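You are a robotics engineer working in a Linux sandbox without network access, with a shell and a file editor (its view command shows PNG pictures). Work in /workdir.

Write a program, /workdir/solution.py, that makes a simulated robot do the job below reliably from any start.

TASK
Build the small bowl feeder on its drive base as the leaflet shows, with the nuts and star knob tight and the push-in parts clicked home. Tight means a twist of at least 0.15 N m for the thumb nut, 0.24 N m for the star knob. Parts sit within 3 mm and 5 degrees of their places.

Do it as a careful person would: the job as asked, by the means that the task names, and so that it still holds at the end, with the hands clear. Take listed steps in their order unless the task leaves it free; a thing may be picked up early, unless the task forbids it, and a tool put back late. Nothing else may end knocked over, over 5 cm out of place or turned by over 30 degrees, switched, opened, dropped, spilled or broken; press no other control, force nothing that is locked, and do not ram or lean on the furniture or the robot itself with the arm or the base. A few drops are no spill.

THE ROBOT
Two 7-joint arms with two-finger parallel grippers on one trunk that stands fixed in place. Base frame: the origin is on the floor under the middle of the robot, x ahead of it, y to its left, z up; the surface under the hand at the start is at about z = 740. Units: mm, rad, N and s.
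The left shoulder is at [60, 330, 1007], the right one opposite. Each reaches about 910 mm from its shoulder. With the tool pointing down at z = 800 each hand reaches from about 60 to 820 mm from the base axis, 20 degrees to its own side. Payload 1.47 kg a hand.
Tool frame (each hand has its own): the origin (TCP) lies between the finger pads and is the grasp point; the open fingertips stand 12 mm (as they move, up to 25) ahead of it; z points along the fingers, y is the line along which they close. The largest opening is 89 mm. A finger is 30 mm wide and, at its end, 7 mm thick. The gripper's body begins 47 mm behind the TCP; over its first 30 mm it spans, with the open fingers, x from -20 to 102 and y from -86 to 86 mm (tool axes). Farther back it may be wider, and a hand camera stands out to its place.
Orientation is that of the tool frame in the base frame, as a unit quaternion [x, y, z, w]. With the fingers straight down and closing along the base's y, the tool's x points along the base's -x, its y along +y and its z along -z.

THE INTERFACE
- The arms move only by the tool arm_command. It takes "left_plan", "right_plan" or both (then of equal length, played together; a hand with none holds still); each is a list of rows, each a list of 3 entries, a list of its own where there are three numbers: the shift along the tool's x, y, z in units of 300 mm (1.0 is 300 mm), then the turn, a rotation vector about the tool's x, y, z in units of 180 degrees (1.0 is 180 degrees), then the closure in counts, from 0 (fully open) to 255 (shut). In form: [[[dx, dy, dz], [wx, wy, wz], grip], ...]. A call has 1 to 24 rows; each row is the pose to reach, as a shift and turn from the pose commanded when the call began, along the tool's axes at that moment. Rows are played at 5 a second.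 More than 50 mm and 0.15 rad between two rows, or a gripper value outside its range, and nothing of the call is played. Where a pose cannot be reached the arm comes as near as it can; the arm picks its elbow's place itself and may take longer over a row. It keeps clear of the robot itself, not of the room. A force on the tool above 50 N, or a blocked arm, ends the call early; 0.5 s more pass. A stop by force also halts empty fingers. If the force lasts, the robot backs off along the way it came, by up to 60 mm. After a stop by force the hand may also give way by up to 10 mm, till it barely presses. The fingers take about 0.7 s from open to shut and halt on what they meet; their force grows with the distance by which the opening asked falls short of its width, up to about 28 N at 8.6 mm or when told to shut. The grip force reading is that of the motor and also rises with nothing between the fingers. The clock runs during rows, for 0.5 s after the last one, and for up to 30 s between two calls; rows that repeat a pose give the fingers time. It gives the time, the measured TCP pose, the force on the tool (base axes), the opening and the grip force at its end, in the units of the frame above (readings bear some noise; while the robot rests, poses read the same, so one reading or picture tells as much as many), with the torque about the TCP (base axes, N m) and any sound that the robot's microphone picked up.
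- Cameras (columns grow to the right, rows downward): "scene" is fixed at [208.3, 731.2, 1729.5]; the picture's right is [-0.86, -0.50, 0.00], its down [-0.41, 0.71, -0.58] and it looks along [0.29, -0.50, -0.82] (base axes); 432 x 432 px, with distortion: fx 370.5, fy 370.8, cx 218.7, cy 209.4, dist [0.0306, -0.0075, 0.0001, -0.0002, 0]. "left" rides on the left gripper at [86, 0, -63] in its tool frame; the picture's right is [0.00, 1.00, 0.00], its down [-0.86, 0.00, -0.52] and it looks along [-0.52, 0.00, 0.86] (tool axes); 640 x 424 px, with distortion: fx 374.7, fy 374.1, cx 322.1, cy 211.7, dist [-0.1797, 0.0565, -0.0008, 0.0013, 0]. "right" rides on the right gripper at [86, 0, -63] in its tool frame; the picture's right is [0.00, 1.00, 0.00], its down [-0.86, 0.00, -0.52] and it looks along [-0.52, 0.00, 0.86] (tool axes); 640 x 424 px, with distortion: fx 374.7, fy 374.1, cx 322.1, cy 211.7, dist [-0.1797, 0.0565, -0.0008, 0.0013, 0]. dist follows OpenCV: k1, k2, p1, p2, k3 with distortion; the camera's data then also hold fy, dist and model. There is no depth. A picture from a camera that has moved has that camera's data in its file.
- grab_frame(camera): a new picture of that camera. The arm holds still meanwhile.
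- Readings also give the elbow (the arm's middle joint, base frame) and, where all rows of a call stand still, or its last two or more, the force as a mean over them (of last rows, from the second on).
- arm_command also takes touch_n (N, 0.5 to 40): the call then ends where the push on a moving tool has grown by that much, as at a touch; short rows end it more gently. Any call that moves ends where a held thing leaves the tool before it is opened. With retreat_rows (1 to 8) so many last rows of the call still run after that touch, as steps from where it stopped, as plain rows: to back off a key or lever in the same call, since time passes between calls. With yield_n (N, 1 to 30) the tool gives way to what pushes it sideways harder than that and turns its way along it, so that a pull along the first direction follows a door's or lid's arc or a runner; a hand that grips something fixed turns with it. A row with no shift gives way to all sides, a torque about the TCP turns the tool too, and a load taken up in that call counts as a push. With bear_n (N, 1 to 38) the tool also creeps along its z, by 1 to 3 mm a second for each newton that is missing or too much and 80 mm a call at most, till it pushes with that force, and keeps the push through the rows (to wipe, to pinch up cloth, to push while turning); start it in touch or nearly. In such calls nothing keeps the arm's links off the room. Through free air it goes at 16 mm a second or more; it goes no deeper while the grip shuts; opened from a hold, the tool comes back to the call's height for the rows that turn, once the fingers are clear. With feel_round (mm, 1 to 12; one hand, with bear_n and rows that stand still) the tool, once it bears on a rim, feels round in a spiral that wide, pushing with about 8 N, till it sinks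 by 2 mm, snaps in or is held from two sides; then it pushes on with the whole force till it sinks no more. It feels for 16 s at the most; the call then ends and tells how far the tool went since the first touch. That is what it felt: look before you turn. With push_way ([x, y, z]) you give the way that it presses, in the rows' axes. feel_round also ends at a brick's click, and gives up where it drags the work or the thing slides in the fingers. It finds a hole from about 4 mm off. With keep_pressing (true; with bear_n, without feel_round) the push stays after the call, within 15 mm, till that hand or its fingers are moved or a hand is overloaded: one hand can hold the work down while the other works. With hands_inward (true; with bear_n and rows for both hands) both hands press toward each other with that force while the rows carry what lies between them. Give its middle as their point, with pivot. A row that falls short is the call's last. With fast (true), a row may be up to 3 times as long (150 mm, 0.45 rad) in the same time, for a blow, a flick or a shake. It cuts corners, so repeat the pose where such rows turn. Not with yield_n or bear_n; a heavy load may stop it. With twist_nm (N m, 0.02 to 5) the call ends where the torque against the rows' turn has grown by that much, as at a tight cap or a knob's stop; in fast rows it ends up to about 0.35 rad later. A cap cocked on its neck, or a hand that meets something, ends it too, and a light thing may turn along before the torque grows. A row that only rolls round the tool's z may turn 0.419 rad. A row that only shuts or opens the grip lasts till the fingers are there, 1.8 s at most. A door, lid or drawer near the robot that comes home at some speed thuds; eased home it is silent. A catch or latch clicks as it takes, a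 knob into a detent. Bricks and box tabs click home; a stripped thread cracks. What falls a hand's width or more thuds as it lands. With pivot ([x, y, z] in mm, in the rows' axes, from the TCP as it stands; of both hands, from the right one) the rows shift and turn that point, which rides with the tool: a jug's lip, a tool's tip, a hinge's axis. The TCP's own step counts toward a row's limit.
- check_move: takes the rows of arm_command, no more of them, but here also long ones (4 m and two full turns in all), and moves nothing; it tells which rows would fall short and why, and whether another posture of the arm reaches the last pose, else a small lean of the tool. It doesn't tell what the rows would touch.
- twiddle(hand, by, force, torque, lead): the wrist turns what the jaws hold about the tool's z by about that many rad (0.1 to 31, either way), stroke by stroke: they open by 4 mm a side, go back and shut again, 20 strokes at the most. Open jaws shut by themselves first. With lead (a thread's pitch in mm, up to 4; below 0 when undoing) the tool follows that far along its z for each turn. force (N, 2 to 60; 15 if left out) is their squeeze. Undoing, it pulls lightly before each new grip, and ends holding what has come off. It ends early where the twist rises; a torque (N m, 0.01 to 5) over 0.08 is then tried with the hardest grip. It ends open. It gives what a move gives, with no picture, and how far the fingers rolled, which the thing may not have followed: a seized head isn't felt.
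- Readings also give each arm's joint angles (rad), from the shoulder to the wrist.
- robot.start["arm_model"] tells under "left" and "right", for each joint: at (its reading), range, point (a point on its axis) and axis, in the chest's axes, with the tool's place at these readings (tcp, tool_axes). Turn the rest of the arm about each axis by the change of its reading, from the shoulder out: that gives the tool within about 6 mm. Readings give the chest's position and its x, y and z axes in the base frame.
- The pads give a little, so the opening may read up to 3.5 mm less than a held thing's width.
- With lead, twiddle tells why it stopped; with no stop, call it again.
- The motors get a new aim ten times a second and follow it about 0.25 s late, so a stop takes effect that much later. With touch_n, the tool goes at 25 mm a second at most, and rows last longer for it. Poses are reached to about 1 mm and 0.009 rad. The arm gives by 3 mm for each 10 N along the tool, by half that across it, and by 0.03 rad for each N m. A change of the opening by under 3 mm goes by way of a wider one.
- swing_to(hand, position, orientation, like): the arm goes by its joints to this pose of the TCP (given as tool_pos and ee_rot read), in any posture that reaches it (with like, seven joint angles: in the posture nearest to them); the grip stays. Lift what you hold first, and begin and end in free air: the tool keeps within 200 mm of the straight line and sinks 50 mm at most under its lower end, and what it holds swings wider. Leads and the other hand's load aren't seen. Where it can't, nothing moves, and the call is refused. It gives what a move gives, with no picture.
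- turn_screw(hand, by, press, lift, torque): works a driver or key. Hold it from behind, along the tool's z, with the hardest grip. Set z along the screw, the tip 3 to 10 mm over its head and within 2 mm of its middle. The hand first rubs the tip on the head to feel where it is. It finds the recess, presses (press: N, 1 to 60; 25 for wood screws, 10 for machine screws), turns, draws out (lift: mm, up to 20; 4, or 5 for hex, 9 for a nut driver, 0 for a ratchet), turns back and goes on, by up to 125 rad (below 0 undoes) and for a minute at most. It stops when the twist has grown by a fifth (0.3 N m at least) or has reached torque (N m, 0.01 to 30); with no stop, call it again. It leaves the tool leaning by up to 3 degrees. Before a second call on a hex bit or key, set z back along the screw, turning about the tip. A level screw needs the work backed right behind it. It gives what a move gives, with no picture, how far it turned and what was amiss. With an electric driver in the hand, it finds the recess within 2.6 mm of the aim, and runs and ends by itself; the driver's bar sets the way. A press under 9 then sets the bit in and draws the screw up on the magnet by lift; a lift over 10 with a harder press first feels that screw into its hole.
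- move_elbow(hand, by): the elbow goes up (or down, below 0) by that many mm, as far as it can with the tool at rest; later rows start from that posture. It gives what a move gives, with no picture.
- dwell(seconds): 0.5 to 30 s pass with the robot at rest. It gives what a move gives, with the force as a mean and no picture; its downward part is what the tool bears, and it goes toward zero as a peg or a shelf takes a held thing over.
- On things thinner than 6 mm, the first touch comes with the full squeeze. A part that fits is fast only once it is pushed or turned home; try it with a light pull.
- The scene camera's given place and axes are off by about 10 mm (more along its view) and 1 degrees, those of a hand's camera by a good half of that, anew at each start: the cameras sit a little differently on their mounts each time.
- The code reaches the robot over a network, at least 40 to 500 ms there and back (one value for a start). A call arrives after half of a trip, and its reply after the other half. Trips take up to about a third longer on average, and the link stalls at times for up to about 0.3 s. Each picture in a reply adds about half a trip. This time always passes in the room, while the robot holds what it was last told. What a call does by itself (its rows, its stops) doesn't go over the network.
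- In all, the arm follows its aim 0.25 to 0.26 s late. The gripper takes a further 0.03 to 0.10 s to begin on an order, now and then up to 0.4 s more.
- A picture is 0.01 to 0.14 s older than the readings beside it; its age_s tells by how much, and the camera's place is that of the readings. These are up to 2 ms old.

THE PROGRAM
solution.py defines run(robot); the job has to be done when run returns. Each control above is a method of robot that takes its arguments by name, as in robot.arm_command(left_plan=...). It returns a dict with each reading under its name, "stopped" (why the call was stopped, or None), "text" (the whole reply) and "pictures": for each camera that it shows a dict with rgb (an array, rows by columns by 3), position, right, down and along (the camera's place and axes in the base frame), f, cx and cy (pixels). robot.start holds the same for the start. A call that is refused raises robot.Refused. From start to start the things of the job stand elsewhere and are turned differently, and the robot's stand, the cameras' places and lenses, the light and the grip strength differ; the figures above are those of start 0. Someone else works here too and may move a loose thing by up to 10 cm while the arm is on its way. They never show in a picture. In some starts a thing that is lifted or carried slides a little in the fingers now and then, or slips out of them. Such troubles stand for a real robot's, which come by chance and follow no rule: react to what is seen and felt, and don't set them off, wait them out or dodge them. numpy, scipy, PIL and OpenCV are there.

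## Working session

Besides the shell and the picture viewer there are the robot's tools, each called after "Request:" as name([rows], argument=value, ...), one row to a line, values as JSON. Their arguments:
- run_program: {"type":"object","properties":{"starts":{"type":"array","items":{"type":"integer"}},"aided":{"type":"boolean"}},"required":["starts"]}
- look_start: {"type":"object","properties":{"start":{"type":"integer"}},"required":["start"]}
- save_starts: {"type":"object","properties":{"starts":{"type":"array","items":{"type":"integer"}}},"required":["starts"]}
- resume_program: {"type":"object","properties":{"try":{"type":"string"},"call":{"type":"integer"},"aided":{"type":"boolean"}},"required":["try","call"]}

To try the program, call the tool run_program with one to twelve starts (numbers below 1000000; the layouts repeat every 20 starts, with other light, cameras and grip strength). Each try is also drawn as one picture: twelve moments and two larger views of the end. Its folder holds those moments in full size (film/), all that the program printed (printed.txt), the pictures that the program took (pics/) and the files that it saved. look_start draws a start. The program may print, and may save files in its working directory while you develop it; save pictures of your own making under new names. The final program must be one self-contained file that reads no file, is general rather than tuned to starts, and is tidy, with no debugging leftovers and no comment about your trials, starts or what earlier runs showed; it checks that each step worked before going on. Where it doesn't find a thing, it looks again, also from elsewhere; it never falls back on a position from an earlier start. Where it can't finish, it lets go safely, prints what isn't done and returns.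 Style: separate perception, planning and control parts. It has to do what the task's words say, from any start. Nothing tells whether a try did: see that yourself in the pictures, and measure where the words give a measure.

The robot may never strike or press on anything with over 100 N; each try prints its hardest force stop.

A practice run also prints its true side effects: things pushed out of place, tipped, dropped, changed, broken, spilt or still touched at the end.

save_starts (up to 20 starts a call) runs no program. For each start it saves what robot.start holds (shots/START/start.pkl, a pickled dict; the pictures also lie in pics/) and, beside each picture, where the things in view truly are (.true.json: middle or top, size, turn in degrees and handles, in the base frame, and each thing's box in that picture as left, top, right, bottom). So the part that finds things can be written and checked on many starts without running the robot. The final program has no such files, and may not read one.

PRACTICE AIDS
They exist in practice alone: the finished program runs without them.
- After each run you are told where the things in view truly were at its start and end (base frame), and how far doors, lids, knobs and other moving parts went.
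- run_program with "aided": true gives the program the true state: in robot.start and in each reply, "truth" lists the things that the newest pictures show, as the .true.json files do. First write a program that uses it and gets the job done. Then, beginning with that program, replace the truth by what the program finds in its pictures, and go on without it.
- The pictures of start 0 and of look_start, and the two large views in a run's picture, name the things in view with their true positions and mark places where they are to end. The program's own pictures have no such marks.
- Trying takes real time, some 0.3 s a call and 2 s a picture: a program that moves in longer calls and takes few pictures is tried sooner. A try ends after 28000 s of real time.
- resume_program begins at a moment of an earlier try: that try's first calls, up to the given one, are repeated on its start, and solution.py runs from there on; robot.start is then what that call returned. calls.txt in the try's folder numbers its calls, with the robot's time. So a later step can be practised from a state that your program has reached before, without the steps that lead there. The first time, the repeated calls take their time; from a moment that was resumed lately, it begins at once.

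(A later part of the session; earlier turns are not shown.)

Request:
run_program(starts=[83,84,87,88,89,90,92,93,94,95,97,106])

```text
start 83: the program ran to its end; ended at 2062 s after 704 calls; force stops 1, the hardest at 50 N; side effects: none; picture: runs/027_start83/film.png
truly, at the start (base frame, mm): magnet coil middle [585.0, 310.0, 768.0], turned -98.0 degrees; leaf spring pack middle [457.0, 327.0, 788.0], turned -87.0 degrees; leaf spring pack middle [359.0, 262.0, 788.0], turned -79.0 degrees; leaf spring pack middle [684.0, 159.0, 788.0], turned -18.0 degrees; armature plate middle [342.0, 473.0, 773.0], turned 58.0 degrees; feeder bowl middle [538.0, 492.0, 767.0], turned 73.0 degrees; centre cone middle [727.0, -308.0, 746.0], turned 52.0 degrees; feed rail middle [419.0, -440.0, 748.0], turned -4.0 degrees; square post middle [615.0, -270.0, 834.0], turned -90.0 degrees; level switch middle [333.0, 137.0, 762.0], turned -26.0 degrees; thumb nut middle [531.0, -331.0, 747.0], turned 49.0 degrees; thumb nut middle [461.0, -83.0, 747.0], turned 96.0 degrees; thumb nut middle [374.0, -41.0, 747.0], turned 37.0 degrees; star knob middle [405.0, -194.0, 755.0], turned -177.0 degrees; rail pillar middle [615.0, -150.0, 833.0], turned -90.0 degrees; rail pillar middle [615.0, -210.0, 833.0], turned -90.0 degrees
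truly, at the end (base frame, mm): leaf spring pack middle [504.0, 200.0, 828.0], turned 30.0 degrees; leaf spring pack middle [504.0, 110.0, 828.0], turned 149.0 degrees; feeder bowl middle [528.0, 155.0, 915.0], turned -89.0 degrees; centre cone middle [531.0, 155.0, 904.0], turned 97.0 degrees; feed rail middle [446.0, 36.0, 925.0], turned -90.0 degrees; square post middle [565.0, 50.0, 842.0], turned -90.0 degrees; level switch middle [565.0, 77.0, 931.0], turned -90.0 degrees; star knob middle [530.0, 155.0, 924.0], turned -176.0 degrees; rail pillar middle [439.0, 70.0, 841.0], turned -61.0 degrees; rail pillar middle [439.0, 0.0, 841.0], turned -61.0 degrees; rail sensor middle [437.0, 36.0, 940.0], turned -90.0 degrees; plug-in relay middle [588.0, -15.0, 804.0], turned -90.0 degrees; fuse carrier middle [543.0, -14.0, 799.0], turned -93.0 degrees; speed knob middle [498.0, -15.0, 795.0], turned 99.0 degrees
speed knob: fitted
fuse: fitted
relay: fitted
magnet coil: fitted
spring pack: fitted
spring pack: fitted
spring pack: fitted
armature plate: it has shifted in the fingers; setting it down
armature plate: the left arm did not get through: stopped in row 14 (left hand): the force on the tool passed its limit at 50 N (the readings are from after the stop); the commanded pose is now the measured one; trying again
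armature plate: fitted
thumb nut: fitted
thumb nut: fitted
thumb nut: fitted
feeder bowl: the feeder bowl slipped out of the fingers; trying again
feeder bowl: fitted
centre cone: fitted
star knob: fitted
rail pillar: fitted
rail pillar: fitted
feed rail: fitted
rail sensor: fitted
square post: fitted
level switch: fitted
The feeder is built.

start 84: the program ran to its end; ended at 1816 s after 684 calls; force stops 0; side effects: none; picture: runs/027_start84/film.png
truly, at the start (base frame, mm): magnet coil middle [370.0, 14.0, 768.0], turned 24.0 degrees; leaf spring pack middle [332.0, -158.0, 788.0], turned -54.0 degrees; leaf spring pack middle [347.0, 215.0, 788.0], turned 24.0 degrees; leaf spring pack middle [386.0, 132.0, 788.0], turned -137.0 degrees; armature plate middle [351.0, 326.0, 773.0], turned -176.0 degrees; feeder bowl middle [571.0, 293.0, 767.0], turned 177.0 degrees; centre cone middle [420.0, -548.0, 746.0], turned 83.0 degrees; feed rail middle [464.0, -424.0, 748.0], turned 67.0 degrees; square post middle [615.0, -420.0, 834.0], turned -90.0 degrees; level switch middle [570.0, -523.0, 762.0], turned -179.0 degrees; thumb nut middle [521.0, -262.0, 747.0], turned 68.0 degrees; thumb nut middle [368.0, -94.0, 747.0], turned 21.0 degrees; thumb nut middle [716.0, -214.0, 747.0], turned 48.0 degrees; star knob middle [711.0, -338.0, 755.0], turned 21.0 degrees; rail pillar middle [615.0, -300.0, 833.0], turned -90.0 degrees; rail pillar middle [615.0, -360.0, 833.0], turned -90.0 degrees
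truly, at the end (base frame, mm): leaf spring pack middle [582.0, 5.0, 828.0], turned -91.0 degrees; armature plate middle [528.0, -5.0, 889.0], turned 151.0 degrees; feeder bowl middle [527.0, 6.0, 915.0], turned -89.0 degrees; centre cone middle [530.0, 6.0, 904.0], turned 148.0 degrees; feed rail middle [446.0, -115.0, 925.0], turned -90.0 degrees; square post middle [565.0, -100.0, 842.0], turned -90.0 degrees; level switch middle [565.0, -73.0, 932.0], turned -90.0 degrees; star knob middle [530.0, 6.0, 924.0], turned 4.0 degrees; rail pillar middle [439.0, -80.0, 841.0], turned -57.0 degrees; rail pillar middle [439.0, -150.0, 841.0], turned -56.0 degrees; rail sensor middle [437.0, -115.0, 940.0], turned -90.0 degrees; plug-in relay middle [588.0, -165.0, 804.0], turned -90.0 degrees; fuse carrier middle [543.0, -164.0, 799.0], turned -47.0 degrees; speed knob middle [498.0, -165.0, 795.0], turned -98.0 degrees
speed knob: fitted
fuse: fitted
relay: fitted
magnet coil: fitted
spring pack: fitted
spring pack: the spring pack is not where it was; trying again
spring pack: fitted
spring pack: fitted
armature plate: fitted
thumb nut: fitted
thumb nut: fitted
thumb nut: fitted
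feeder bowl: fitted
centre cone: fitted
star knob: fitted
rail pillar: fitted
rail pillar: fitted
feed rail: fitted
rail sensor: fitted
square post: fitted
level switch: fitted
The feeder is built.

start 87: the program ran to its end; ended at 1844 s after 703 calls; force stops 0; side effects: none; picture: runs/027_start87/film.png
truly, at the start (base frame, mm): magnet coil middle [302.0, 155.0, 768.0], turned -92.0 degrees; leaf spring pack middle [307.0, 292.0, 788.0], turned 173.0 degrees; leaf spring pack middle [366.0, 187.0, 788.0], turned 5.0 degrees; leaf spring pack middle [527.0, 241.0, 788.0], turned 89.0 degrees; armature plate middle [321.0, 434.0, 773.0], turned 70.0 degrees; feeder bowl middle [521.0, 390.0, 767.0], turned -52.0 degrees; centre cone middle [310.0, -410.0, 746.0], turned -159.0 degrees; feed rail middle [678.0, -413.0, 748.0], turned 39.0 degrees; square post middle [565.0, -370.0, 834.0], turned -90.0 degrees; level switch middle [389.0, -234.0, 762.0], turned 21.0 degrees; thumb nut middle [332.0, -69.0, 747.0], turned 28.0 degrees; thumb nut middle [646.0, -89.0, 747.0], turned -143.0 degrees; thumb nut middle [243.0, -116.0, 747.0], turned 73.0 degrees; star knob middle [306.0, -313.0, 755.0], turned 80.0 degrees; rail pillar middle [565.0, -250.0, 833.0], turned -90.0 degrees; rail pillar middle [565.0, -310.0, 833.0], turned -90.0 degrees
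truly, at the end (base frame, mm): feeder bowl middle [478.0, 55.0, 915.0], turned -90.0 degrees; centre cone middle [481.0, 55.0, 904.0], turned -96.0 degrees; feed rail middle [396.0, -64.0, 925.0], turned -90.0 degrees; square post middle [515.0, -50.0, 842.0], turned -90.0 degrees; level switch middle [515.0, -23.0, 932.0], turned -90.0 degrees; star knob middle [480.0, 55.0, 924.0], turned 61.0 degrees; rail pillar middle [389.0, -30.0, 841.0], turned -51.0 degrees; rail pillar middle [389.0, -100.0, 841.0], turned -51.0 degrees; rail sensor middle [387.0, -64.0, 940.0], turned 90.0 degrees; plug-in relay middle [538.0, -115.0, 804.0], turned 90.0 degrees; speed knob middle [448.0, -115.0, 795.0], turned 169.0 degrees
speed knob: fitted
fuse: fitted
relay: fitted
magnet coil: fitted
spring pack: fitted
spring pack: fitted
spring pack: fitted
armature plate: fitted
thumb nut: fitted
thumb nut: fitted
thumb nut: fitted
feeder bowl: fitted
centre cone: fitted
star knob: fitted
rail pillar: fitted
rail pillar: fitted
feed rail: fitted
rail sensor: fitted
square post: fitted
level switch: fitted
The feeder is built.

start 88: the program ran to its end; ended at 1749 s after 674 calls; force stops 0; side effects: none; picture: runs/027_start88/film.png
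truly, at the start (base frame, mm): magnet coil middle [383.0, 86.0, 768.0], turned -142.0 degrees; leaf spring pack middle [534.0, 492.0, 788.0], turned -102.0 degrees; leaf spring pack middle [406.0, -22.0, 788.0], turned -39.0 degrees; leaf spring pack middle [736.0, -45.0, 788.0], turned 90.0 degrees; armature plate middle [393.0, 349.0, 773.0], turned 30.0 degrees; feeder bowl middle [616.0, 300.0, 767.0], turned -19.0 degrees; centre cone middle [399.0, -255.0, 746.0], turned 105.0 degrees; feed rail middle [492.0, -387.0, 748.0], turned 12.0 degrees; square post middle [665.0, -370.0, 834.0], turned -90.0 degrees; level switch middle [419.0, -477.0, 762.0], turned 101.0 degrees; thumb nut middle [751.0, -142.0, 747.0], turned -17.0 degrees; thumb nut middle [573.0, -212.0, 747.0], turned 134.0 degrees; thumb nut middle [498.0, -450.0, 747.0], turned -113.0 degrees; star knob middle [386.0, -89.0, 755.0], turned -115.0 degrees; rail pillar middle [665.0, -250.0, 833.0], turned -90.0 degrees; rail pillar middle [665.0, -310.0, 833.0], turned -90.0 degrees
truly, at the end (base frame, mm): feeder bowl middle [578.0, 55.0, 915.0], turned -89.0 degrees; centre cone middle [581.0, 55.0, 904.0], turned 132.0 degrees; feed rail middle [496.0, -64.0, 925.0], turned -90.0 degrees; square post middle [615.0, -50.0, 842.0], turned -90.0 degrees; level switch middle [615.0, -23.0, 932.0], turned -90.0 degrees; star knob middle [580.0, 55.0, 924.0], turned -119.0 degrees; rail pillar middle [489.0, -30.0, 841.0], turned -58.0 degrees; rail pillar middle [489.0, -100.0, 841.0], turned -59.0 degrees; rail sensor middle [487.0, -64.0, 940.0], turned 90.0 degrees; plug-in relay middle [638.0, -115.0, 804.0], turned -90.0 degrees; fuse carrier middle [594.0, -115.0, 799.0], turned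 169.0 degrees; speed knob middle [548.0, -115.0, 795.0], turned -47.0 degrees
speed knob: fitted
fuse: fitted
relay: fitted
magnet coil: fitted
spring pack: fitted
spring pack: fitted
spring pack: fitted
armature plate: fitted
thumb nut: fitted
thumb nut: fitted
thumb nut: fitted
feeder bowl: fitted
centre cone: fitted
star knob: fitted
rail pillar: fitted
rail pillar: fitted
feed rail: fitted
rail sensor: fitted
square post: fitted
level switch: fitted
The feeder is built.

start 89: the program ran to its end; ended at 1712 s after 606 calls; force stops 0; side effects: none; picture: runs/027_start89/film.png
truly, at the start (base frame, mm): magnet coil middle [524.0, 149.0, 768.0], turned -31.0 degrees; leaf spring pack middle [349.0, 149.0, 788.0], turned 173.0 degrees; leaf spring pack middle [324.0, 3.0, 788.0], turned 80.0 degrees; leaf spring pack middle [427.0, 88.0, 788.0], turned 170.0 degrees; armature plate middle [338.0, 328.0, 773.0], turned 60.0 degrees; feeder bowl middle [551.0, 370.0, 767.0], turned 173.0 degrees; centre cone middle [627.0, -271.0, 746.0], turned -122.0 degrees; feed rail middle [382.0, -488.0, 748.0], turned 162.0 degrees; square post middle [565.0, -470.0, 834.0], turned -90.0 degrees; level switch middle [414.0, -306.0, 762.0], turned -57.0 degrees; thumb nut middle [697.0, -377.0, 747.0], turned -2.0 degrees; thumb nut middle [328.0, -571.0, 747.0], turned 148.0 degrees; thumb nut middle [600.0, -392.0, 747.0], turned 77.0 degrees; star knob middle [283.0, -270.0, 755.0], turned 62.0 degrees; rail pillar middle [565.0, -350.0, 833.0], turned -90.0 degrees; rail pillar middle [565.0, -410.0, 833.0], turned -90.0 degrees
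truly, at the end (base frame, mm): magnet coil middle [480.0, -44.0, 808.0], turned -46.0 degrees; leaf spring pack middle [453.0, -89.0, 828.0], turned 149.0 degrees; leaf spring pack middle [454.0, 0.0, 828.0], turned 29.0 degrees; leaf spring pack middle [532.0, -45.0, 828.0], turned -90.0 degrees; armature plate middle [472.0, -38.0, 889.0], turned 31.0 degrees; feeder bowl middle [477.0, -45.0, 915.0], turned -90.0 degrees; centre cone middle [480.0, -45.0, 904.0], turned -92.0 degrees; feed rail middle [396.0, -165.0, 925.0], turned -90.0 degrees; square post middle [515.0, -150.0, 842.0], turned -90.0 degrees; level switch middle [515.0, -123.0, 932.0], turned -90.0 degrees; star knob middle [480.0, -45.0, 924.0], turned 62.0 degrees; rail pillar middle [389.0, -130.0, 841.0], turned -55.0 degrees; rail pillar middle [389.0, -200.0, 841.0], turned -55.0 degrees; rail sensor middle [387.0, -165.0, 940.0], turned 90.0 degrees; plug-in relay middle [538.0, -215.0, 804.0], turned 90.0 degrees; fuse carrier middle [493.0, -214.0, 799.0], turned -82.0 degrees
speed knob: fitted
fuse: fitted
relay: fitted
magnet coil: fitted
spring pack: fitted
spring pack: fitted
spring pack: fitted
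armature plate: fitted
thumb nut: fitted
thumb nut: fitted
thumb nut: fitted
feeder bowl: fitted
centre cone: fitted
star knob: fitted
rail pillar: fitted
rail pillar: fitted
feed rail: fitted
rail sensor: fitted
square post: fitted
level switch: fitted
The feeder is built.

start 90: the program ran to its end; ended at 2008 s after 760 calls; force stops 0; side effects: none; picture: runs/027_start90/film.png
truly, at the start (base frame, mm): magnet coil middle [365.0, 55.0, 768.0], turned -57.0 degrees; leaf spring pack middle [588.0, 269.0, 788.0], turned 50.0 degrees; leaf spring pack middle [352.0, 133.0, 788.0], turned 86.0 degrees; leaf spring pack middle [348.0, 193.0, 788.0], turned 11.0 degrees; armature plate middle [345.0, 483.0, 773.0], turned 141.0 degrees; feeder bowl middle [548.0, 464.0, 767.0], turned 115.0 degrees; centre cone middle [480.0, -169.0, 746.0], turned -131.0 degrees; feed rail middle [699.0, -403.0, 748.0], turned 166.0 degrees; square post middle [615.0, -320.0, 834.0], turned -90.0 degrees; level switch middle [336.0, -92.0, 762.0], turned 179.0 degrees; thumb nut middle [683.0, -56.0, 747.0], turned 155.0 degrees; thumb nut middle [345.0, -241.0, 747.0], turned 158.0 degrees; thumb nut middle [392.0, -177.0, 747.0], turned 43.0 degrees; star knob middle [327.0, -185.0, 755.0], turned 42.0 degrees; rail pillar middle [615.0, -200.0, 833.0], turned -90.0 degrees; rail pillar middle [615.0, -260.0, 833.0], turned -90.0 degrees
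truly, at the end (base frame, mm): magnet coil middle [530.0, 106.0, 808.0], turned -44.0 degrees; leaf spring pack middle [582.0, 105.0, 828.0], turned -90.0 degrees; leaf spring pack middle [504.0, 150.0, 828.0], turned 29.0 degrees; leaf spring pack middle [504.0, 60.0, 828.0], turned 149.0 degrees; feeder bowl middle [527.0, 105.0, 915.0], turned -90.0 degrees; centre cone middle [530.0, 105.0, 904.0], turned -112.0 degrees; level switch middle [683.0, 222.0, 780.0], turned -154.0 degrees; rail pillar middle [439.0, 20.0, 841.0], turned -55.0 degrees; speed knob middle [498.0, -65.0, 795.0], turned 8.0 degrees
speed knob: fitted
fuse: the fingers shut to 0 mm, which does not fit the fuse; trying again
fuse: the fuse is not where it was; trying again
fuse: fitted
relay: fitted
magnet coil: fitted
spring pack: fitted
spring pack: fitted
spring pack: it has shifted in the fingers; setting it down
spring pack: fitted
armature plate: fitted
thumb nut: fitted
thumb nut: fitted
thumb nut: fitted
feeder bowl: fitted
centre cone: fitted
star knob: fitted
rail pillar: fitted
rail pillar: fitted
feed rail: fitted
rail sensor: fitted
square post: fitted
level switch: it has shifted in the fingers; setting it down
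level switch: the level switch slipped out of the fingers; trying again
level switch: the level switch slipped out of the fingers; trying again
level switch: there is no way to grip it; trying again
Stopping: the hands cannot get at the level switch.
Not fitted: level switch.

start 92: the program ran to its end; ended at 2469 s after 1002 calls; force stops 0; side effects: none; picture: runs/027_start92/film.png
truly, at the start (base frame, mm): magnet coil middle [598.0, 145.0, 768.0], turned 94.0 degrees; leaf spring pack middle [536.0, 81.0, 788.0], turned 84.0 degrees; leaf spring pack middle [485.0, 135.0, 788.0], turned -118.0 degrees; leaf spring pack middle [295.0, 28.0, 788.0], turned 28.0 degrees; armature plate middle [304.0, 253.0, 773.0], turned -24.0 degrees; feeder bowl middle [535.0, 303.0, 767.0], turned -40.0 degrees; centre cone middle [509.0, -555.0, 746.0], turned -133.0 degrees; feed rail middle [480.0, -386.0, 748.0], turned -88.0 degrees; square post middle [565.0, -470.0, 834.0], turned -90.0 degrees; level switch middle [663.0, -460.0, 762.0], turned -81.0 degrees; thumb nut middle [329.0, -181.0, 747.0], turned 132.0 degrees; thumb nut middle [612.0, -176.0, 747.0], turned -138.0 degrees; thumb nut middle [370.0, -403.0, 747.0], turned 80.0 degrees; star knob middle [388.0, -456.0, 755.0], turned -157.0 degrees; rail pillar middle [565.0, -350.0, 833.0], turned -90.0 degrees; rail pillar middle [565.0, -410.0, 833.0], turned -90.0 degrees
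truly, at the end (base frame, mm): leaf spring pack middle [454.0, -89.0, 828.0], turned 149.0 degrees; armature plate middle [489.0, -41.0, 889.0], turned -89.0 degrees; feeder bowl middle [477.0, -44.0, 915.0], turned -89.0 degrees; centre cone middle [480.0, -44.0, 904.0], turned -74.0 degrees; feed rail middle [396.0, -165.0, 925.0], turned -90.0 degrees; square post middle [515.0, -150.0, 842.0], turned -90.0 degrees; level switch middle [515.0, -123.0, 932.0], turned -91.0 degrees; star knob middle [480.0, -44.0, 924.0], turned -121.0 degrees; rail pillar middle [389.0, -130.0, 841.0], turned -55.0 degrees; rail pillar middle [389.0, -200.0, 841.0], turned -55.0 degrees; rail sensor middle [388.0, -165.0, 941.0], turned -90.0 degrees; plug-in relay middle [538.0, -215.0, 804.0], turned 90.0 degrees; fuse carrier middle [493.0, -215.0, 799.0], turned 146.0 degrees; speed knob middle [448.0, -215.0, 795.0], turned 134.0 degrees
speed knob: fitted
fuse: fitted
relay: fitted
magnet coil: fitted
spring pack: fitted
spring pack: it has shifted in the fingers; setting it down
spring pack: fitted
spring pack: fitted
armature plate: fitted
thumb nut: fitted
thumb nut: fitted
thumb nut: fitted
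feeder bowl: fitted
centre cone: fitted
star knob: fitted
rail pillar: fitted
rail pillar: fitted
feed rail: fitted
rail sensor: fitted
square post: fitted
level switch: fitted
The feeder is built.

start 93: the program ran to its end; ended at 1598 s after 601 calls; force stops 0; side effects: none; picture: runs/027_start93/film.png
truly, at the start (base frame, mm): magnet coil middle [723.0, 166.0, 768.0], turned 116.0 degrees; leaf spring pack middle [709.0, 83.0, 788.0], turned 108.0 degrees; leaf spring pack middle [351.0, 72.0, 788.0], turned -97.0 degrees; leaf spring pack middle [418.0, -64.0, 788.0], turned -82.0 degrees; armature plate middle [372.0, 206.0, 773.0], turned 62.0 degrees; feeder bowl middle [620.0, 439.0, 767.0], turned -35.0 degrees; centre cone middle [384.0, -374.0, 746.0], turned 13.0 degrees; feed rail middle [577.0, -322.0, 748.0], turned 95.0 degrees; square post middle [665.0, -370.0, 834.0], turned -90.0 degrees; level switch middle [743.0, -156.0, 762.0], turned -142.0 degrees; thumb nut middle [502.0, -207.0, 747.0], turned 93.0 degrees; thumb nut middle [768.0, -247.0, 747.0], turned -147.0 degrees; thumb nut middle [518.0, -515.0, 747.0], turned -108.0 degrees; star knob middle [388.0, -303.0, 755.0], turned 57.0 degrees; rail pillar middle [665.0, -250.0, 833.0], turned -90.0 degrees; rail pillar middle [665.0, -310.0, 833.0], turned -90.0 degrees
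truly, at the end (base frame, mm): magnet coil middle [580.0, 55.0, 808.0], turned 99.0 degrees; leaf spring pack middle [632.0, 55.0, 828.0], turned -90.0 degrees; leaf spring pack middle [554.0, 10.0, 828.0], turned 149.0 degrees; armature plate middle [572.0, 62.0, 889.0], turned 31.0 degrees; feeder bowl middle [578.0, 56.0, 915.0], turned -89.0 degrees; centre cone middle [580.0, 56.0, 904.0], turned 54.0 degrees; feed rail middle [496.0, -65.0, 925.0], turned -90.0 degrees; square post middle [615.0, -50.0, 842.0], turned -90.0 degrees; level switch middle [615.0, -23.0, 932.0], turned -90.0 degrees; star knob middle [580.0, 55.0, 924.0], turned 60.0 degrees; rail pillar middle [489.0, -30.0, 841.0], turned -60.0 degrees; rail pillar middle [489.0, -100.0, 841.0], turned -60.0 degrees; rail sensor middle [487.0, -65.0, 940.0], turned 90.0 degrees; plug-in relay middle [638.0, -115.0, 804.0], turned 90.0 degrees; fuse carrier middle [594.0, -115.0, 799.0], turned -136.0 degrees; speed knob middle [548.0, -115.0, 795.0], turned 1.0 degrees
speed knob: fitted
fuse: fitted
relay: fitted
magnet coil: fitted
spring pack: fitted
spring pack: fitted
spring pack: fitted
armature plate: fitted
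thumb nut: fitted
thumb nut: fitted
thumb nut: fitted
feeder bowl: fitted
centre cone: fitted
star knob: fitted
rail pillar: fitted
rail pillar: fitted
feed rail: fitted
rail sensor: fitted
square post: fitted
level switch: fitted
The feeder is built.

start 94: the program ran to its end; ended at 1686 s after 639 calls; force stops 0; side effects: none; picture: runs/027_start94/film.png
truly, at the start (base frame, mm): magnet coil middle [657.0, 136.0, 768.0], turned 162.0 degrees; leaf spring pack middle [323.0, 111.0, 788.0], turned -94.0 degrees; leaf spring pack middle [492.0, 153.0, 788.0], turned 176.0 degrees; leaf spring pack middle [679.0, -25.0, 788.0], turned -82.0 degrees; armature plate middle [361.0, 274.0, 773.0], turned -68.0 degrees; feeder bowl middle [551.0, 359.0, 767.0], turned 105.0 degrees; centre cone middle [518.0, -368.0, 746.0], turned -146.0 degrees; feed rail middle [474.0, -488.0, 748.0], turned -94.0 degrees; square post middle [615.0, -470.0, 834.0], turned -90.0 degrees; level switch middle [760.0, -521.0, 762.0], turned 67.0 degrees; thumb nut middle [388.0, -276.0, 747.0], turned 95.0 degrees; thumb nut middle [376.0, -160.0, 747.0], turned 165.0 degrees; thumb nut middle [416.0, -527.0, 747.0], turned 63.0 degrees; star knob middle [308.0, -374.0, 755.0], turned -47.0 degrees; rail pillar middle [615.0, -350.0, 833.0], turned -90.0 degrees; rail pillar middle [615.0, -410.0, 833.0], turned -90.0 degrees
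truly, at the end (base frame, mm): magnet coil middle [530.0, -45.0, 808.0], turned 136.0 degrees; leaf spring pack middle [504.0, -90.0, 828.0], turned 149.0 degrees; leaf spring pack middle [505.0, 0.0, 828.0], turned 30.0 degrees; leaf spring pack middle [582.0, -45.0, 828.0], turned -90.0 degrees; armature plate middle [540.0, -42.0, 889.0], turned -89.0 degrees; feeder bowl middle [527.0, -46.0, 915.0], turned -90.0 degrees; centre cone middle [530.0, -46.0, 904.0], turned -109.0 degrees; feed rail middle [446.0, -166.0, 925.0], turned -90.0 degrees; square post middle [565.0, -150.0, 842.0], turned -90.0 degrees; level switch middle [565.0, -123.0, 932.0], turned -90.0 degrees; star knob middle [530.0, -45.0, 924.0], turned -58.0 degrees; rail pillar middle [439.0, -130.0, 841.0], turned -79.0 degrees; rail pillar middle [439.0, -200.0, 841.0], turned -64.0 degrees; rail sensor middle [438.0, -166.0, 941.0], turned -90.0 degrees; plug-in relay middle [588.0, -215.0, 804.0], turned 90.0 degrees; fuse carrier middle [544.0, -215.0, 799.0], turned 39.0 degrees
speed knob: fitted
fuse: fitted
relay: fitted
magnet coil: fitted
spring pack: fitted
spring pack: fitted
spring pack: fitted
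armature plate: fitted
thumb nut: fitted
thumb nut: fitted
thumb nut: fitted
feeder bowl: fitted
centre cone: fitted
star knob: fitted
rail pillar: fitted
rail pillar: fitted
feed rail: fitted
rail sensor: fitted
square post: fitted
level switch: fitted
The feeder is built.

start 95: the program ran to its end; ended at 1691 s after 653 calls; force stops 0; side effects: none; picture: runs/027_start95/film.png
truly, at the start (base frame, mm): magnet coil middle [686.0, 188.0, 768.0], turned -66.0 degrees; leaf spring pack middle [384.0, 242.0, 788.0], turned 82.0 degrees; leaf spring pack middle [639.0, 339.0, 788.0], turned -38.0 degrees; leaf spring pack middle [343.0, 182.0, 788.0], turned 98.0 degrees; armature plate middle [386.0, 359.0, 773.0], turned -173.0 degrees; feeder bowl middle [575.0, 556.0, 767.0], turned -147.0 degrees; centre cone middle [334.0, -23.0, 746.0], turned -176.0 degrees; feed rail middle [809.0, -123.0, 748.0], turned -76.0 degrees; square post middle [615.0, -270.0, 834.0], turned -90.0 degrees; level switch middle [411.0, -241.0, 762.0], turned 151.0 degrees; thumb nut middle [531.0, -121.0, 747.0], turned 146.0 degrees; thumb nut middle [391.0, -91.0, 747.0], turned -101.0 degrees; thumb nut middle [343.0, -155.0, 747.0], turned 111.0 degrees; star knob middle [327.0, -384.0, 755.0], turned 27.0 degrees; rail pillar middle [615.0, -150.0, 833.0], turned -90.0 degrees; rail pillar middle [615.0, -210.0, 833.0], turned -90.0 degrees
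truly, at the end (base frame, mm): leaf spring pack middle [505.0, 200.0, 828.0], turned 29.0 degrees; feeder bowl middle [528.0, 155.0, 915.0], turned -89.0 degrees; centre cone middle [531.0, 154.0, 904.0], turned -142.0 degrees; feed rail middle [446.0, 36.0, 925.0], turned -90.0 degrees; square post middle [565.0, 50.0, 842.0], turned -90.0 degrees; level switch middle [565.0, 77.0, 932.0], turned -90.0 degrees; star knob middle [530.0, 155.0, 924.0], turned 62.0 degrees; rail pillar middle [439.0, 70.0, 841.0], turned -66.0 degrees; rail pillar middle [439.0, 0.0, 841.0], turned -66.0 degrees; rail sensor middle [437.0, 36.0, 940.0], turned -90.0 degrees; plug-in relay middle [588.0, -15.0, 804.0], turned 90.0 degrees; fuse carrier middle [543.0, -16.0, 799.0], turned -106.0 degrees
speed knob: fitted
fuse: fitted
relay: fitted
magnet coil: fitted
spring pack: fitted
spring pack: fitted
spring pack: fitted
armature plate: fitted
thumb nut: fitted
thumb nut: fitted
thumb nut: fitted
feeder bowl: fitted
centre cone: fitted
star knob: fitted
rail pillar: fitted
rail pillar: fitted
feed rail: fitted
rail sensor: fitted
square post: fitted
level switch: fitted
The feeder is built.

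start 97: the program ran to its end; ended at 2202 s after 823 calls; force stops 0; side effects: none; picture: runs/027_start97/film.png
truly, at the start (base frame, mm): magnet coil middle [433.0, 22.0, 768.0], turned -118.0 degrees; leaf spring pack middle [582.0, 164.0, 788.0], turned -172.0 degrees; leaf spring pack middle [479.0, -57.0, 788.0], turned 66.0 degrees; leaf spring pack middle [676.0, 258.0, 788.0], turned -140.0 degrees; armature plate middle [444.0, 241.0, 773.0], turned 4.0 degrees; feeder bowl middle [643.0, 407.0, 767.0], turned -105.0 degrees; centre cone middle [440.0, -383.0, 746.0], turned 8.0 degrees; feed rail middle [520.0, -502.0, 748.0], turned 1.0 degrees; square post middle [715.0, -420.0, 834.0], turned -90.0 degrees; level switch middle [634.0, -271.0, 762.0], turned -34.0 degrees; thumb nut middle [455.0, -280.0, 747.0], turned 137.0 degrees; thumb nut middle [516.0, -297.0, 747.0], turned 15.0 degrees; thumb nut middle [542.0, -415.0, 747.0], turned 61.0 degrees; star knob middle [423.0, -131.0, 755.0], turned -10.0 degrees; rail pillar middle [715.0, -300.0, 833.0], turned -90.0 degrees; rail pillar middle [715.0, -360.0, 833.0], turned -90.0 degrees
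truly, at the end (base frame, mm): magnet coil middle [630.0, 6.0, 808.0], turned -134.0 degrees; leaf spring pack middle [682.0, 5.0, 828.0], turned -90.0 degrees; feeder bowl middle [627.0, 4.0, 915.0], turned -90.0 degrees; centre cone middle [630.0, 5.0, 904.0], turned 46.0 degrees; feed rail middle [546.0, -114.0, 925.0], turned -90.0 degrees; square post middle [665.0, -100.0, 842.0], turned -90.0 degrees; level switch middle [665.0, -73.0, 931.0], turned -90.0 degrees; star knob middle [630.0, 4.0, 924.0], turned 6.0 degrees; plug-in relay middle [688.0, -165.0, 804.0], turned 90.0 degrees; fuse carrier middle [644.0, -165.0, 799.0], turned 152.0 degrees; speed knob middle [598.0, -165.0, 795.0], turned 47.0 degrees
speed knob: fitted
fuse: fitted
relay: fitted
magnet coil: fitted
spring pack: it has shifted in the fingers; setting it down
spring pack: the spring pack slipped out of the fingers; trying again
spring pack: fitted
spring pack: fitted
spring pack: fitted
armature plate: fitted
thumb nut: fitted
thumb nut: fitted
thumb nut: the thumb nut is not where it was; trying again
thumb nut: fitted
feeder bowl: the feeder bowl slipped out of the fingers; trying again
feeder bowl: fitted
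centre cone: fitted
star knob: fitted
rail pillar: fitted
rail pillar: fitted
feed rail: fitted
rail sensor: fitted
square post: fitted
level switch: fitted
The feeder is built.

start 106: the program ran to its end; ended at 1838 s after 692 calls; force stops 0; side effects: none; picture: runs/027_start106/film.png
truly, at the start (base frame, mm): magnet coil middle [716.0, 223.0, 768.0], turned -166.0 degrees; leaf spring pack middle [503.0, 380.0, 788.0], turned 52.0 degrees; leaf spring pack middle [413.0, 205.0, 788.0], turned 150.0 degrees; leaf spring pack middle [721.0, 138.0, 788.0], turned -172.0 degrees; armature plate middle [446.0, 494.0, 773.0], turned 162.0 degrees; feeder bowl middle [669.0, 426.0, 767.0], turned -1.0 degrees; centre cone middle [586.0, -188.0, 746.0], turned 67.0 degrees; feed rail middle [452.0, -193.0, 748.0], turned -112.0 degrees; square post middle [665.0, -320.0, 834.0], turned -90.0 degrees; level switch middle [748.0, -179.0, 762.0], turned -50.0 degrees; thumb nut middle [373.0, -148.0, 747.0], turned -31.0 degrees; thumb nut middle [423.0, 17.0, 747.0], turned -146.0 degrees; thumb nut middle [503.0, -468.0, 747.0], turned 66.0 degrees; star knob middle [620.0, -370.0, 755.0], turned 15.0 degrees; rail pillar middle [665.0, -200.0, 833.0], turned -90.0 degrees; rail pillar middle [665.0, -260.0, 833.0], turned -90.0 degrees
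truly, at the end (base frame, mm): feeder bowl middle [577.0, 106.0, 915.0], turned -90.0 degrees; centre cone middle [580.0, 105.0, 904.0], turned 94.0 degrees; feed rail middle [496.0, -15.0, 925.0], turned -90.0 degrees; square post middle [615.0, 0.0, 842.0], turned -90.0 degrees; level switch middle [615.0, 27.0, 932.0], turned -90.0 degrees; star knob middle [580.0, 106.0, 924.0], turned 62.0 degrees; rail pillar middle [489.0, 20.0, 841.0], turned -60.0 degrees; rail pillar middle [489.0, -50.0, 841.0], turned -60.0 degrees; rail sensor middle [487.0, -15.0, 940.0], turned 90.0 degrees; plug-in relay middle [638.0, -65.0, 804.0], turned 90.0 degrees; fuse carrier middle [593.0, -64.0, 799.0], turned -89.0 degrees
speed knob: fitted
fuse: fitted
relay: the relay is not where it was; trying again
relay: fitted
magnet coil: fitted
spring pack: fitted
spring pack: fitted
spring pack: fitted
armature plate: fitted
thumb nut: fitted
thumb nut: fitted
thumb nut: fitted
feeder bowl: fitted
centre cone: fitted
star knob: fitted
rail pillar: fitted
rail pillar: fitted
feed rail: fitted
rail sensor: fitted
square post: fitted
level switch: fitted
The feeder is built.
```

View /workdir/runs/027_start90/film.png

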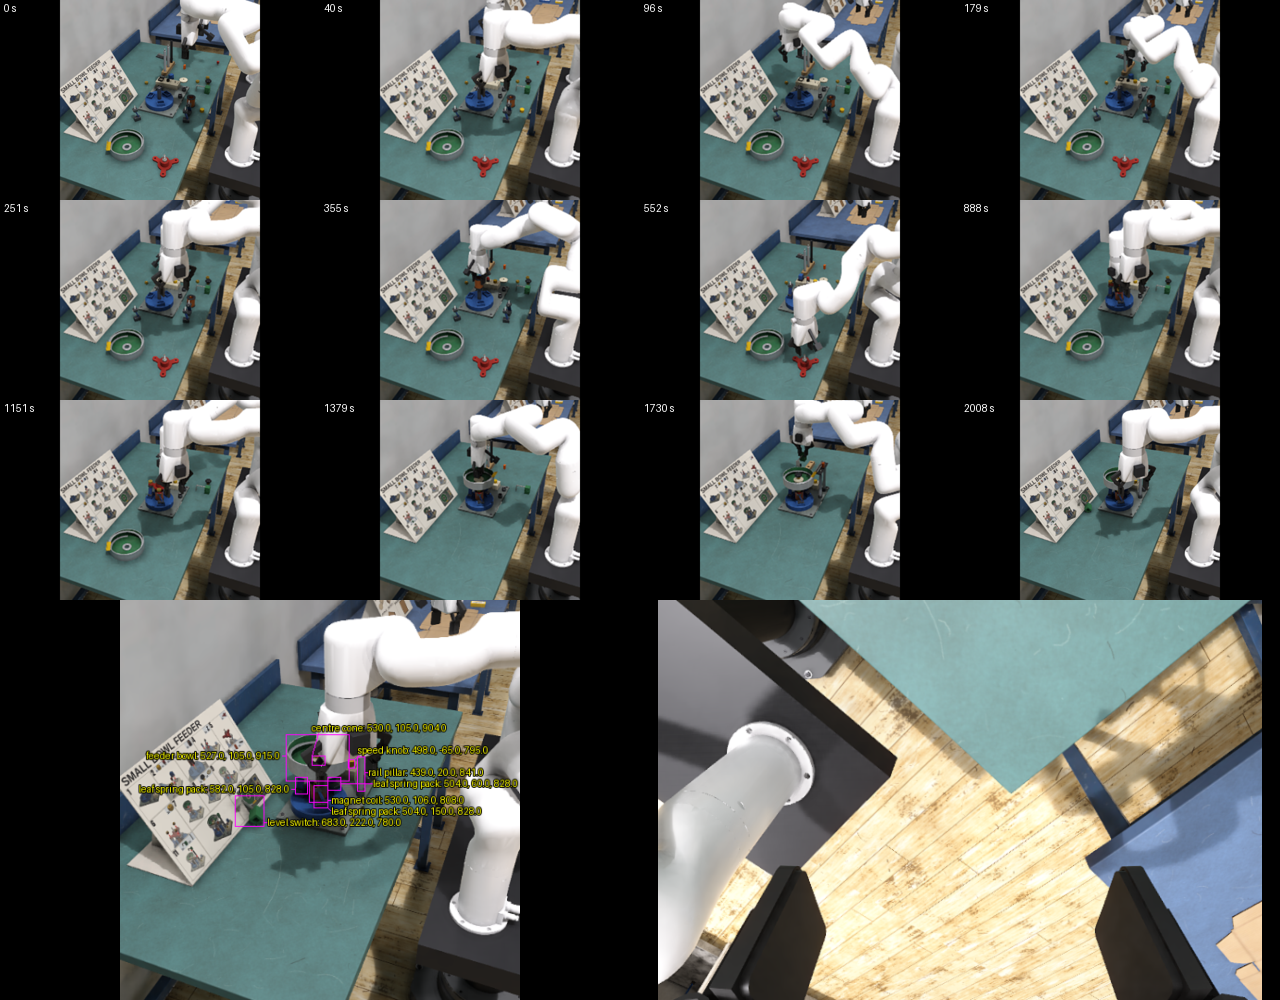

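```bash
cd /workdir; ls runs/027_start83; grep -n -i "50 N\|passed its limit" runs/027_start83/calls.txt | cut -c1-300; head -5 runs/027_start83/calls.txt | cut -c1-300; cat /tmp/s.py; ls runs/027_start83/pics | grep png | tr '\n' ' '; echo;  ls runs/027_start90/pics | grep png | tail -22 | tr '\n' ' '; cat dev/recon.py
```

```text
calls.txt
film
film.png
pics
printed.txt
solution.py
1 2.7 s swing_to
2 5.8 s swing_to
3 8.7 s arm_command
4 10.1 s dwell
5 10.5 s grab_frame
import sys; sys.path.insert(0,'/workdir/dev')
from off import *
d,a,b,cols,sc,out=sys.argv[1],int(sys.argv[2]),int(sys.argv[3]),int(sys.argv[4]),float(sys.argv[5]),sys.argv[6]
fs=[f for f in sorted(glob.glob('/workdir/runs/%s/pics/*.png'%d),key=lambda f:int(os.path.basename(f).split('_')[0])) if not os.path.basename(f).startswith('000')]
ims=[]
for k in range(a,b+1):
    im=cv2.imread(fs[k-1])[:,:,::-1].copy(); cv2.putText(im,'%d %s'%(k,os.path.basename(fs[k-1])),(5,25),0,0.9,(255,0,255),2); ims.append(im)
sheet(ims,cols,out,sc)
000_left.png 000_right.png 000_scene.png 006_left.png 010_left.png 015_left.png 019_left.png 026_right.png 030_right.png 035_right.png 039_right.png 043_right.png 047_right.png 053_right.png 061_left.png 067_left.png 071_left.png 076_left.png 083_left.png 095_left.png 099_left.png 104_left.png 109_right.png 119_right.png 134_right.png 138_right.png 144_right.png 149_right.png 158_right.png 176_right.png 179_right.png 183_right.png 187_left.png 196_left.png 208_left.png 211_left.png 220_left.png 233_left.png 237_left.png 248_left.png 259_left.png 263_left.png 273_left.png 282_left.png 287_left.png 293_left.png 302_left.png 305_left.png 308_left.png 313_left.png 318_left.png 331_left.png 337_left.png 341_left.png 345_left.png 354_left.png 363_left.png 383_left.png 386_left.png 396_left.png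 405_left.png 424_left.png 428_right.png 439_right.png 449_right.png 468_right.png 473_left.png 484_left.png 488_left.png 491_left.png 495_left.png 503_left.png 513_left.png 518_right.png 527_right.png 536_right.png 540_left.png 550_left.png 561_left.png 578_left.png 582_right.png 591_right.png 598_right.png 601_right.png 605_right.png 609_right.png 618_right.png 628_right.png 631_right.png 635_right.png 638_right.png 648_right.png 659_right.png 663_right.png 667_right.png 671_right.png 680_right.png 694_right.png 697_right.png 700_right.png 704_right.png 712_right.png 722_right.png 726_right.png 732_right.png 742_right.png 747_right.png 751_right.png 755_left.png 761_left.png 764_left.png 
727_left.png 738_left.png 741_left.png 744_left.png 748_left.png 759_left.png 762_left.png 765_left.png 769_right.png 772_right.png 777_right.png 780_right.png 784_left.png 788_left.png 791_left.png 796_left.png 800_left.png 805_left.png 808_left.png 812_left.png 815_left.png 818_left.png # state of a run without the spy, rebuilt from its pictures
from off import *
class Recon:
    def __init__(s,name):
        s.fs=[f[:-4] for f in sorted(glob.glob('/workdir/runs/%s/pics/*.png'%name),key=lambda f:int(os.path.basename(f).split('_')[0])) if not os.path.basename(f).startswith('000')]
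        s.cams={'left':Camera(),'right':Camera()}; s.v={}; k=0
        for hand,side in (('left',1),('right',-1)):
            for y,facing in ((386,1),(66,1),(254,-1),(574,-1)):
                k+=1; s.v[k]=View(loadpic(s.fs[k-1]),s.cams[hand],pointing_down([510,y*side,1080],facing*side*PI/2),FULL_OPENING)
        s.bench=b=Bench([None,None]); cache='/tmp/recon_%s.pkl'%name
        if os.path.exists(cache):
            b.table,things,offs=pickle.load(open(cache,'rb')); b.things=[Thing(BYNAME[n],p) for n,p in things]; b.base=b.things[0]
            for h in offs: s.cams[h].offset=offs[h]
        else:
            nxt=iter([(9,10,11),(12,13,14)])
            b.overview=lambda:[s[k] for k in range(1,9)]; b.looks_at=lambda *a,**k:[s[k] for k in next(nxt)]
            b.survey(); pickle.dump((b.table,[(t.shape.name,t.pose) for t in b.things],{h:c.offset for h,c in s.cams.items()}),open(cache,'wb'))
    def __getitem__(s,n):
        n,opening=n if isinstance(n,tuple) else (n,FULL_OPENING)
        if n not in s.v or opening!=FULL_OPENING:
            p=loadpic(s.fs[n-1]); c=s.cams[s.fs[n-1].split('_')[-1]]
            given=pose(p['position'],Rotation.from_matrix(np.transpose([p['right'],p['down'],p['along']])).as_rotvec())
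            s.v[n]=View(p,c,c.unbiased(given)@inverse(MOUNT),opening)
        return s.v[n]
    def built(s,count):
        s.steps=leaflet_steps(); s.parts={}
        for step in s.steps:
            s.parts[step]=t=[t for t in s.bench.things if t.shape is step.shape and t not in s.parts.values()][0]
            if len(s.parts)<=count: t.pose=s.bench.base.pose@step.seat; t.fitted=True
        return s
def pz(T): return '%s tilt %.0f yaw %.0f'%((T[:3,3]-[0,0,740]).round(1),np.degrees(np.arccos(T[2,2].clip(-1,1))),np.degrees(yaw_of(T)))
```

```bash
cd /workdir && export OMP_NUM_THREADS=1; n=$(ls runs/027_start90/pics | grep png | grep -v ^000 | wc -l); echo $n; python /tmp/s.py 027_start90 $((n-23)) $n 4 0.6 /tmp/a90.png; python /tmp/s.py 027_start83 43 51 3 0.8 /tmp/a83.png; sed -n 245,285p runs/027_start83/calls.txt | tr '\n' ';'
```

```text
122
245 525.6 s swing_to;246 526.7 s arm_command;247 528.1 s dwell;248 528.5 s grab_frame;249 533.2 s arm_command;250 534.5 s arm_command;251 536.3 s arm_command;252 541.9 s arm_command;253 543.3 s dwell;254 543.7 s grab_frame;255 554.2 s arm_command;256 555.5 s arm_command;257 557.2 s arm_command;258 559.5 s arm_command;259 561.1 s arm_command;260 566.2 s arm_command;261 567.7 s dwell;262 568.0 s grab_frame;263 573.2 s arm_command;264 574.6 s dwell;265 575.0 s grab_frame;266 580.2 s arm_command;267 581.6 s dwell;268 582.0 s grab_frame;269 591.9 s arm_command;270 593.8 s arm_command;271 595.2 s dwell;272 595.6 s grab_frame;273 600.2 s arm_command;274 602.0 s arm_command;275 606.8 s arm_command;276 608.2 s dwell;277 608.6 s grab_frame;278 613.7 s arm_command;279 615.0 s arm_command;280 616.4 s arm_command;281 617.6 s arm_command;282 619.6 s arm_command;283 622.1 s arm_command;284 624.5 s arm_command;285 628.2 s arm_command;
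```

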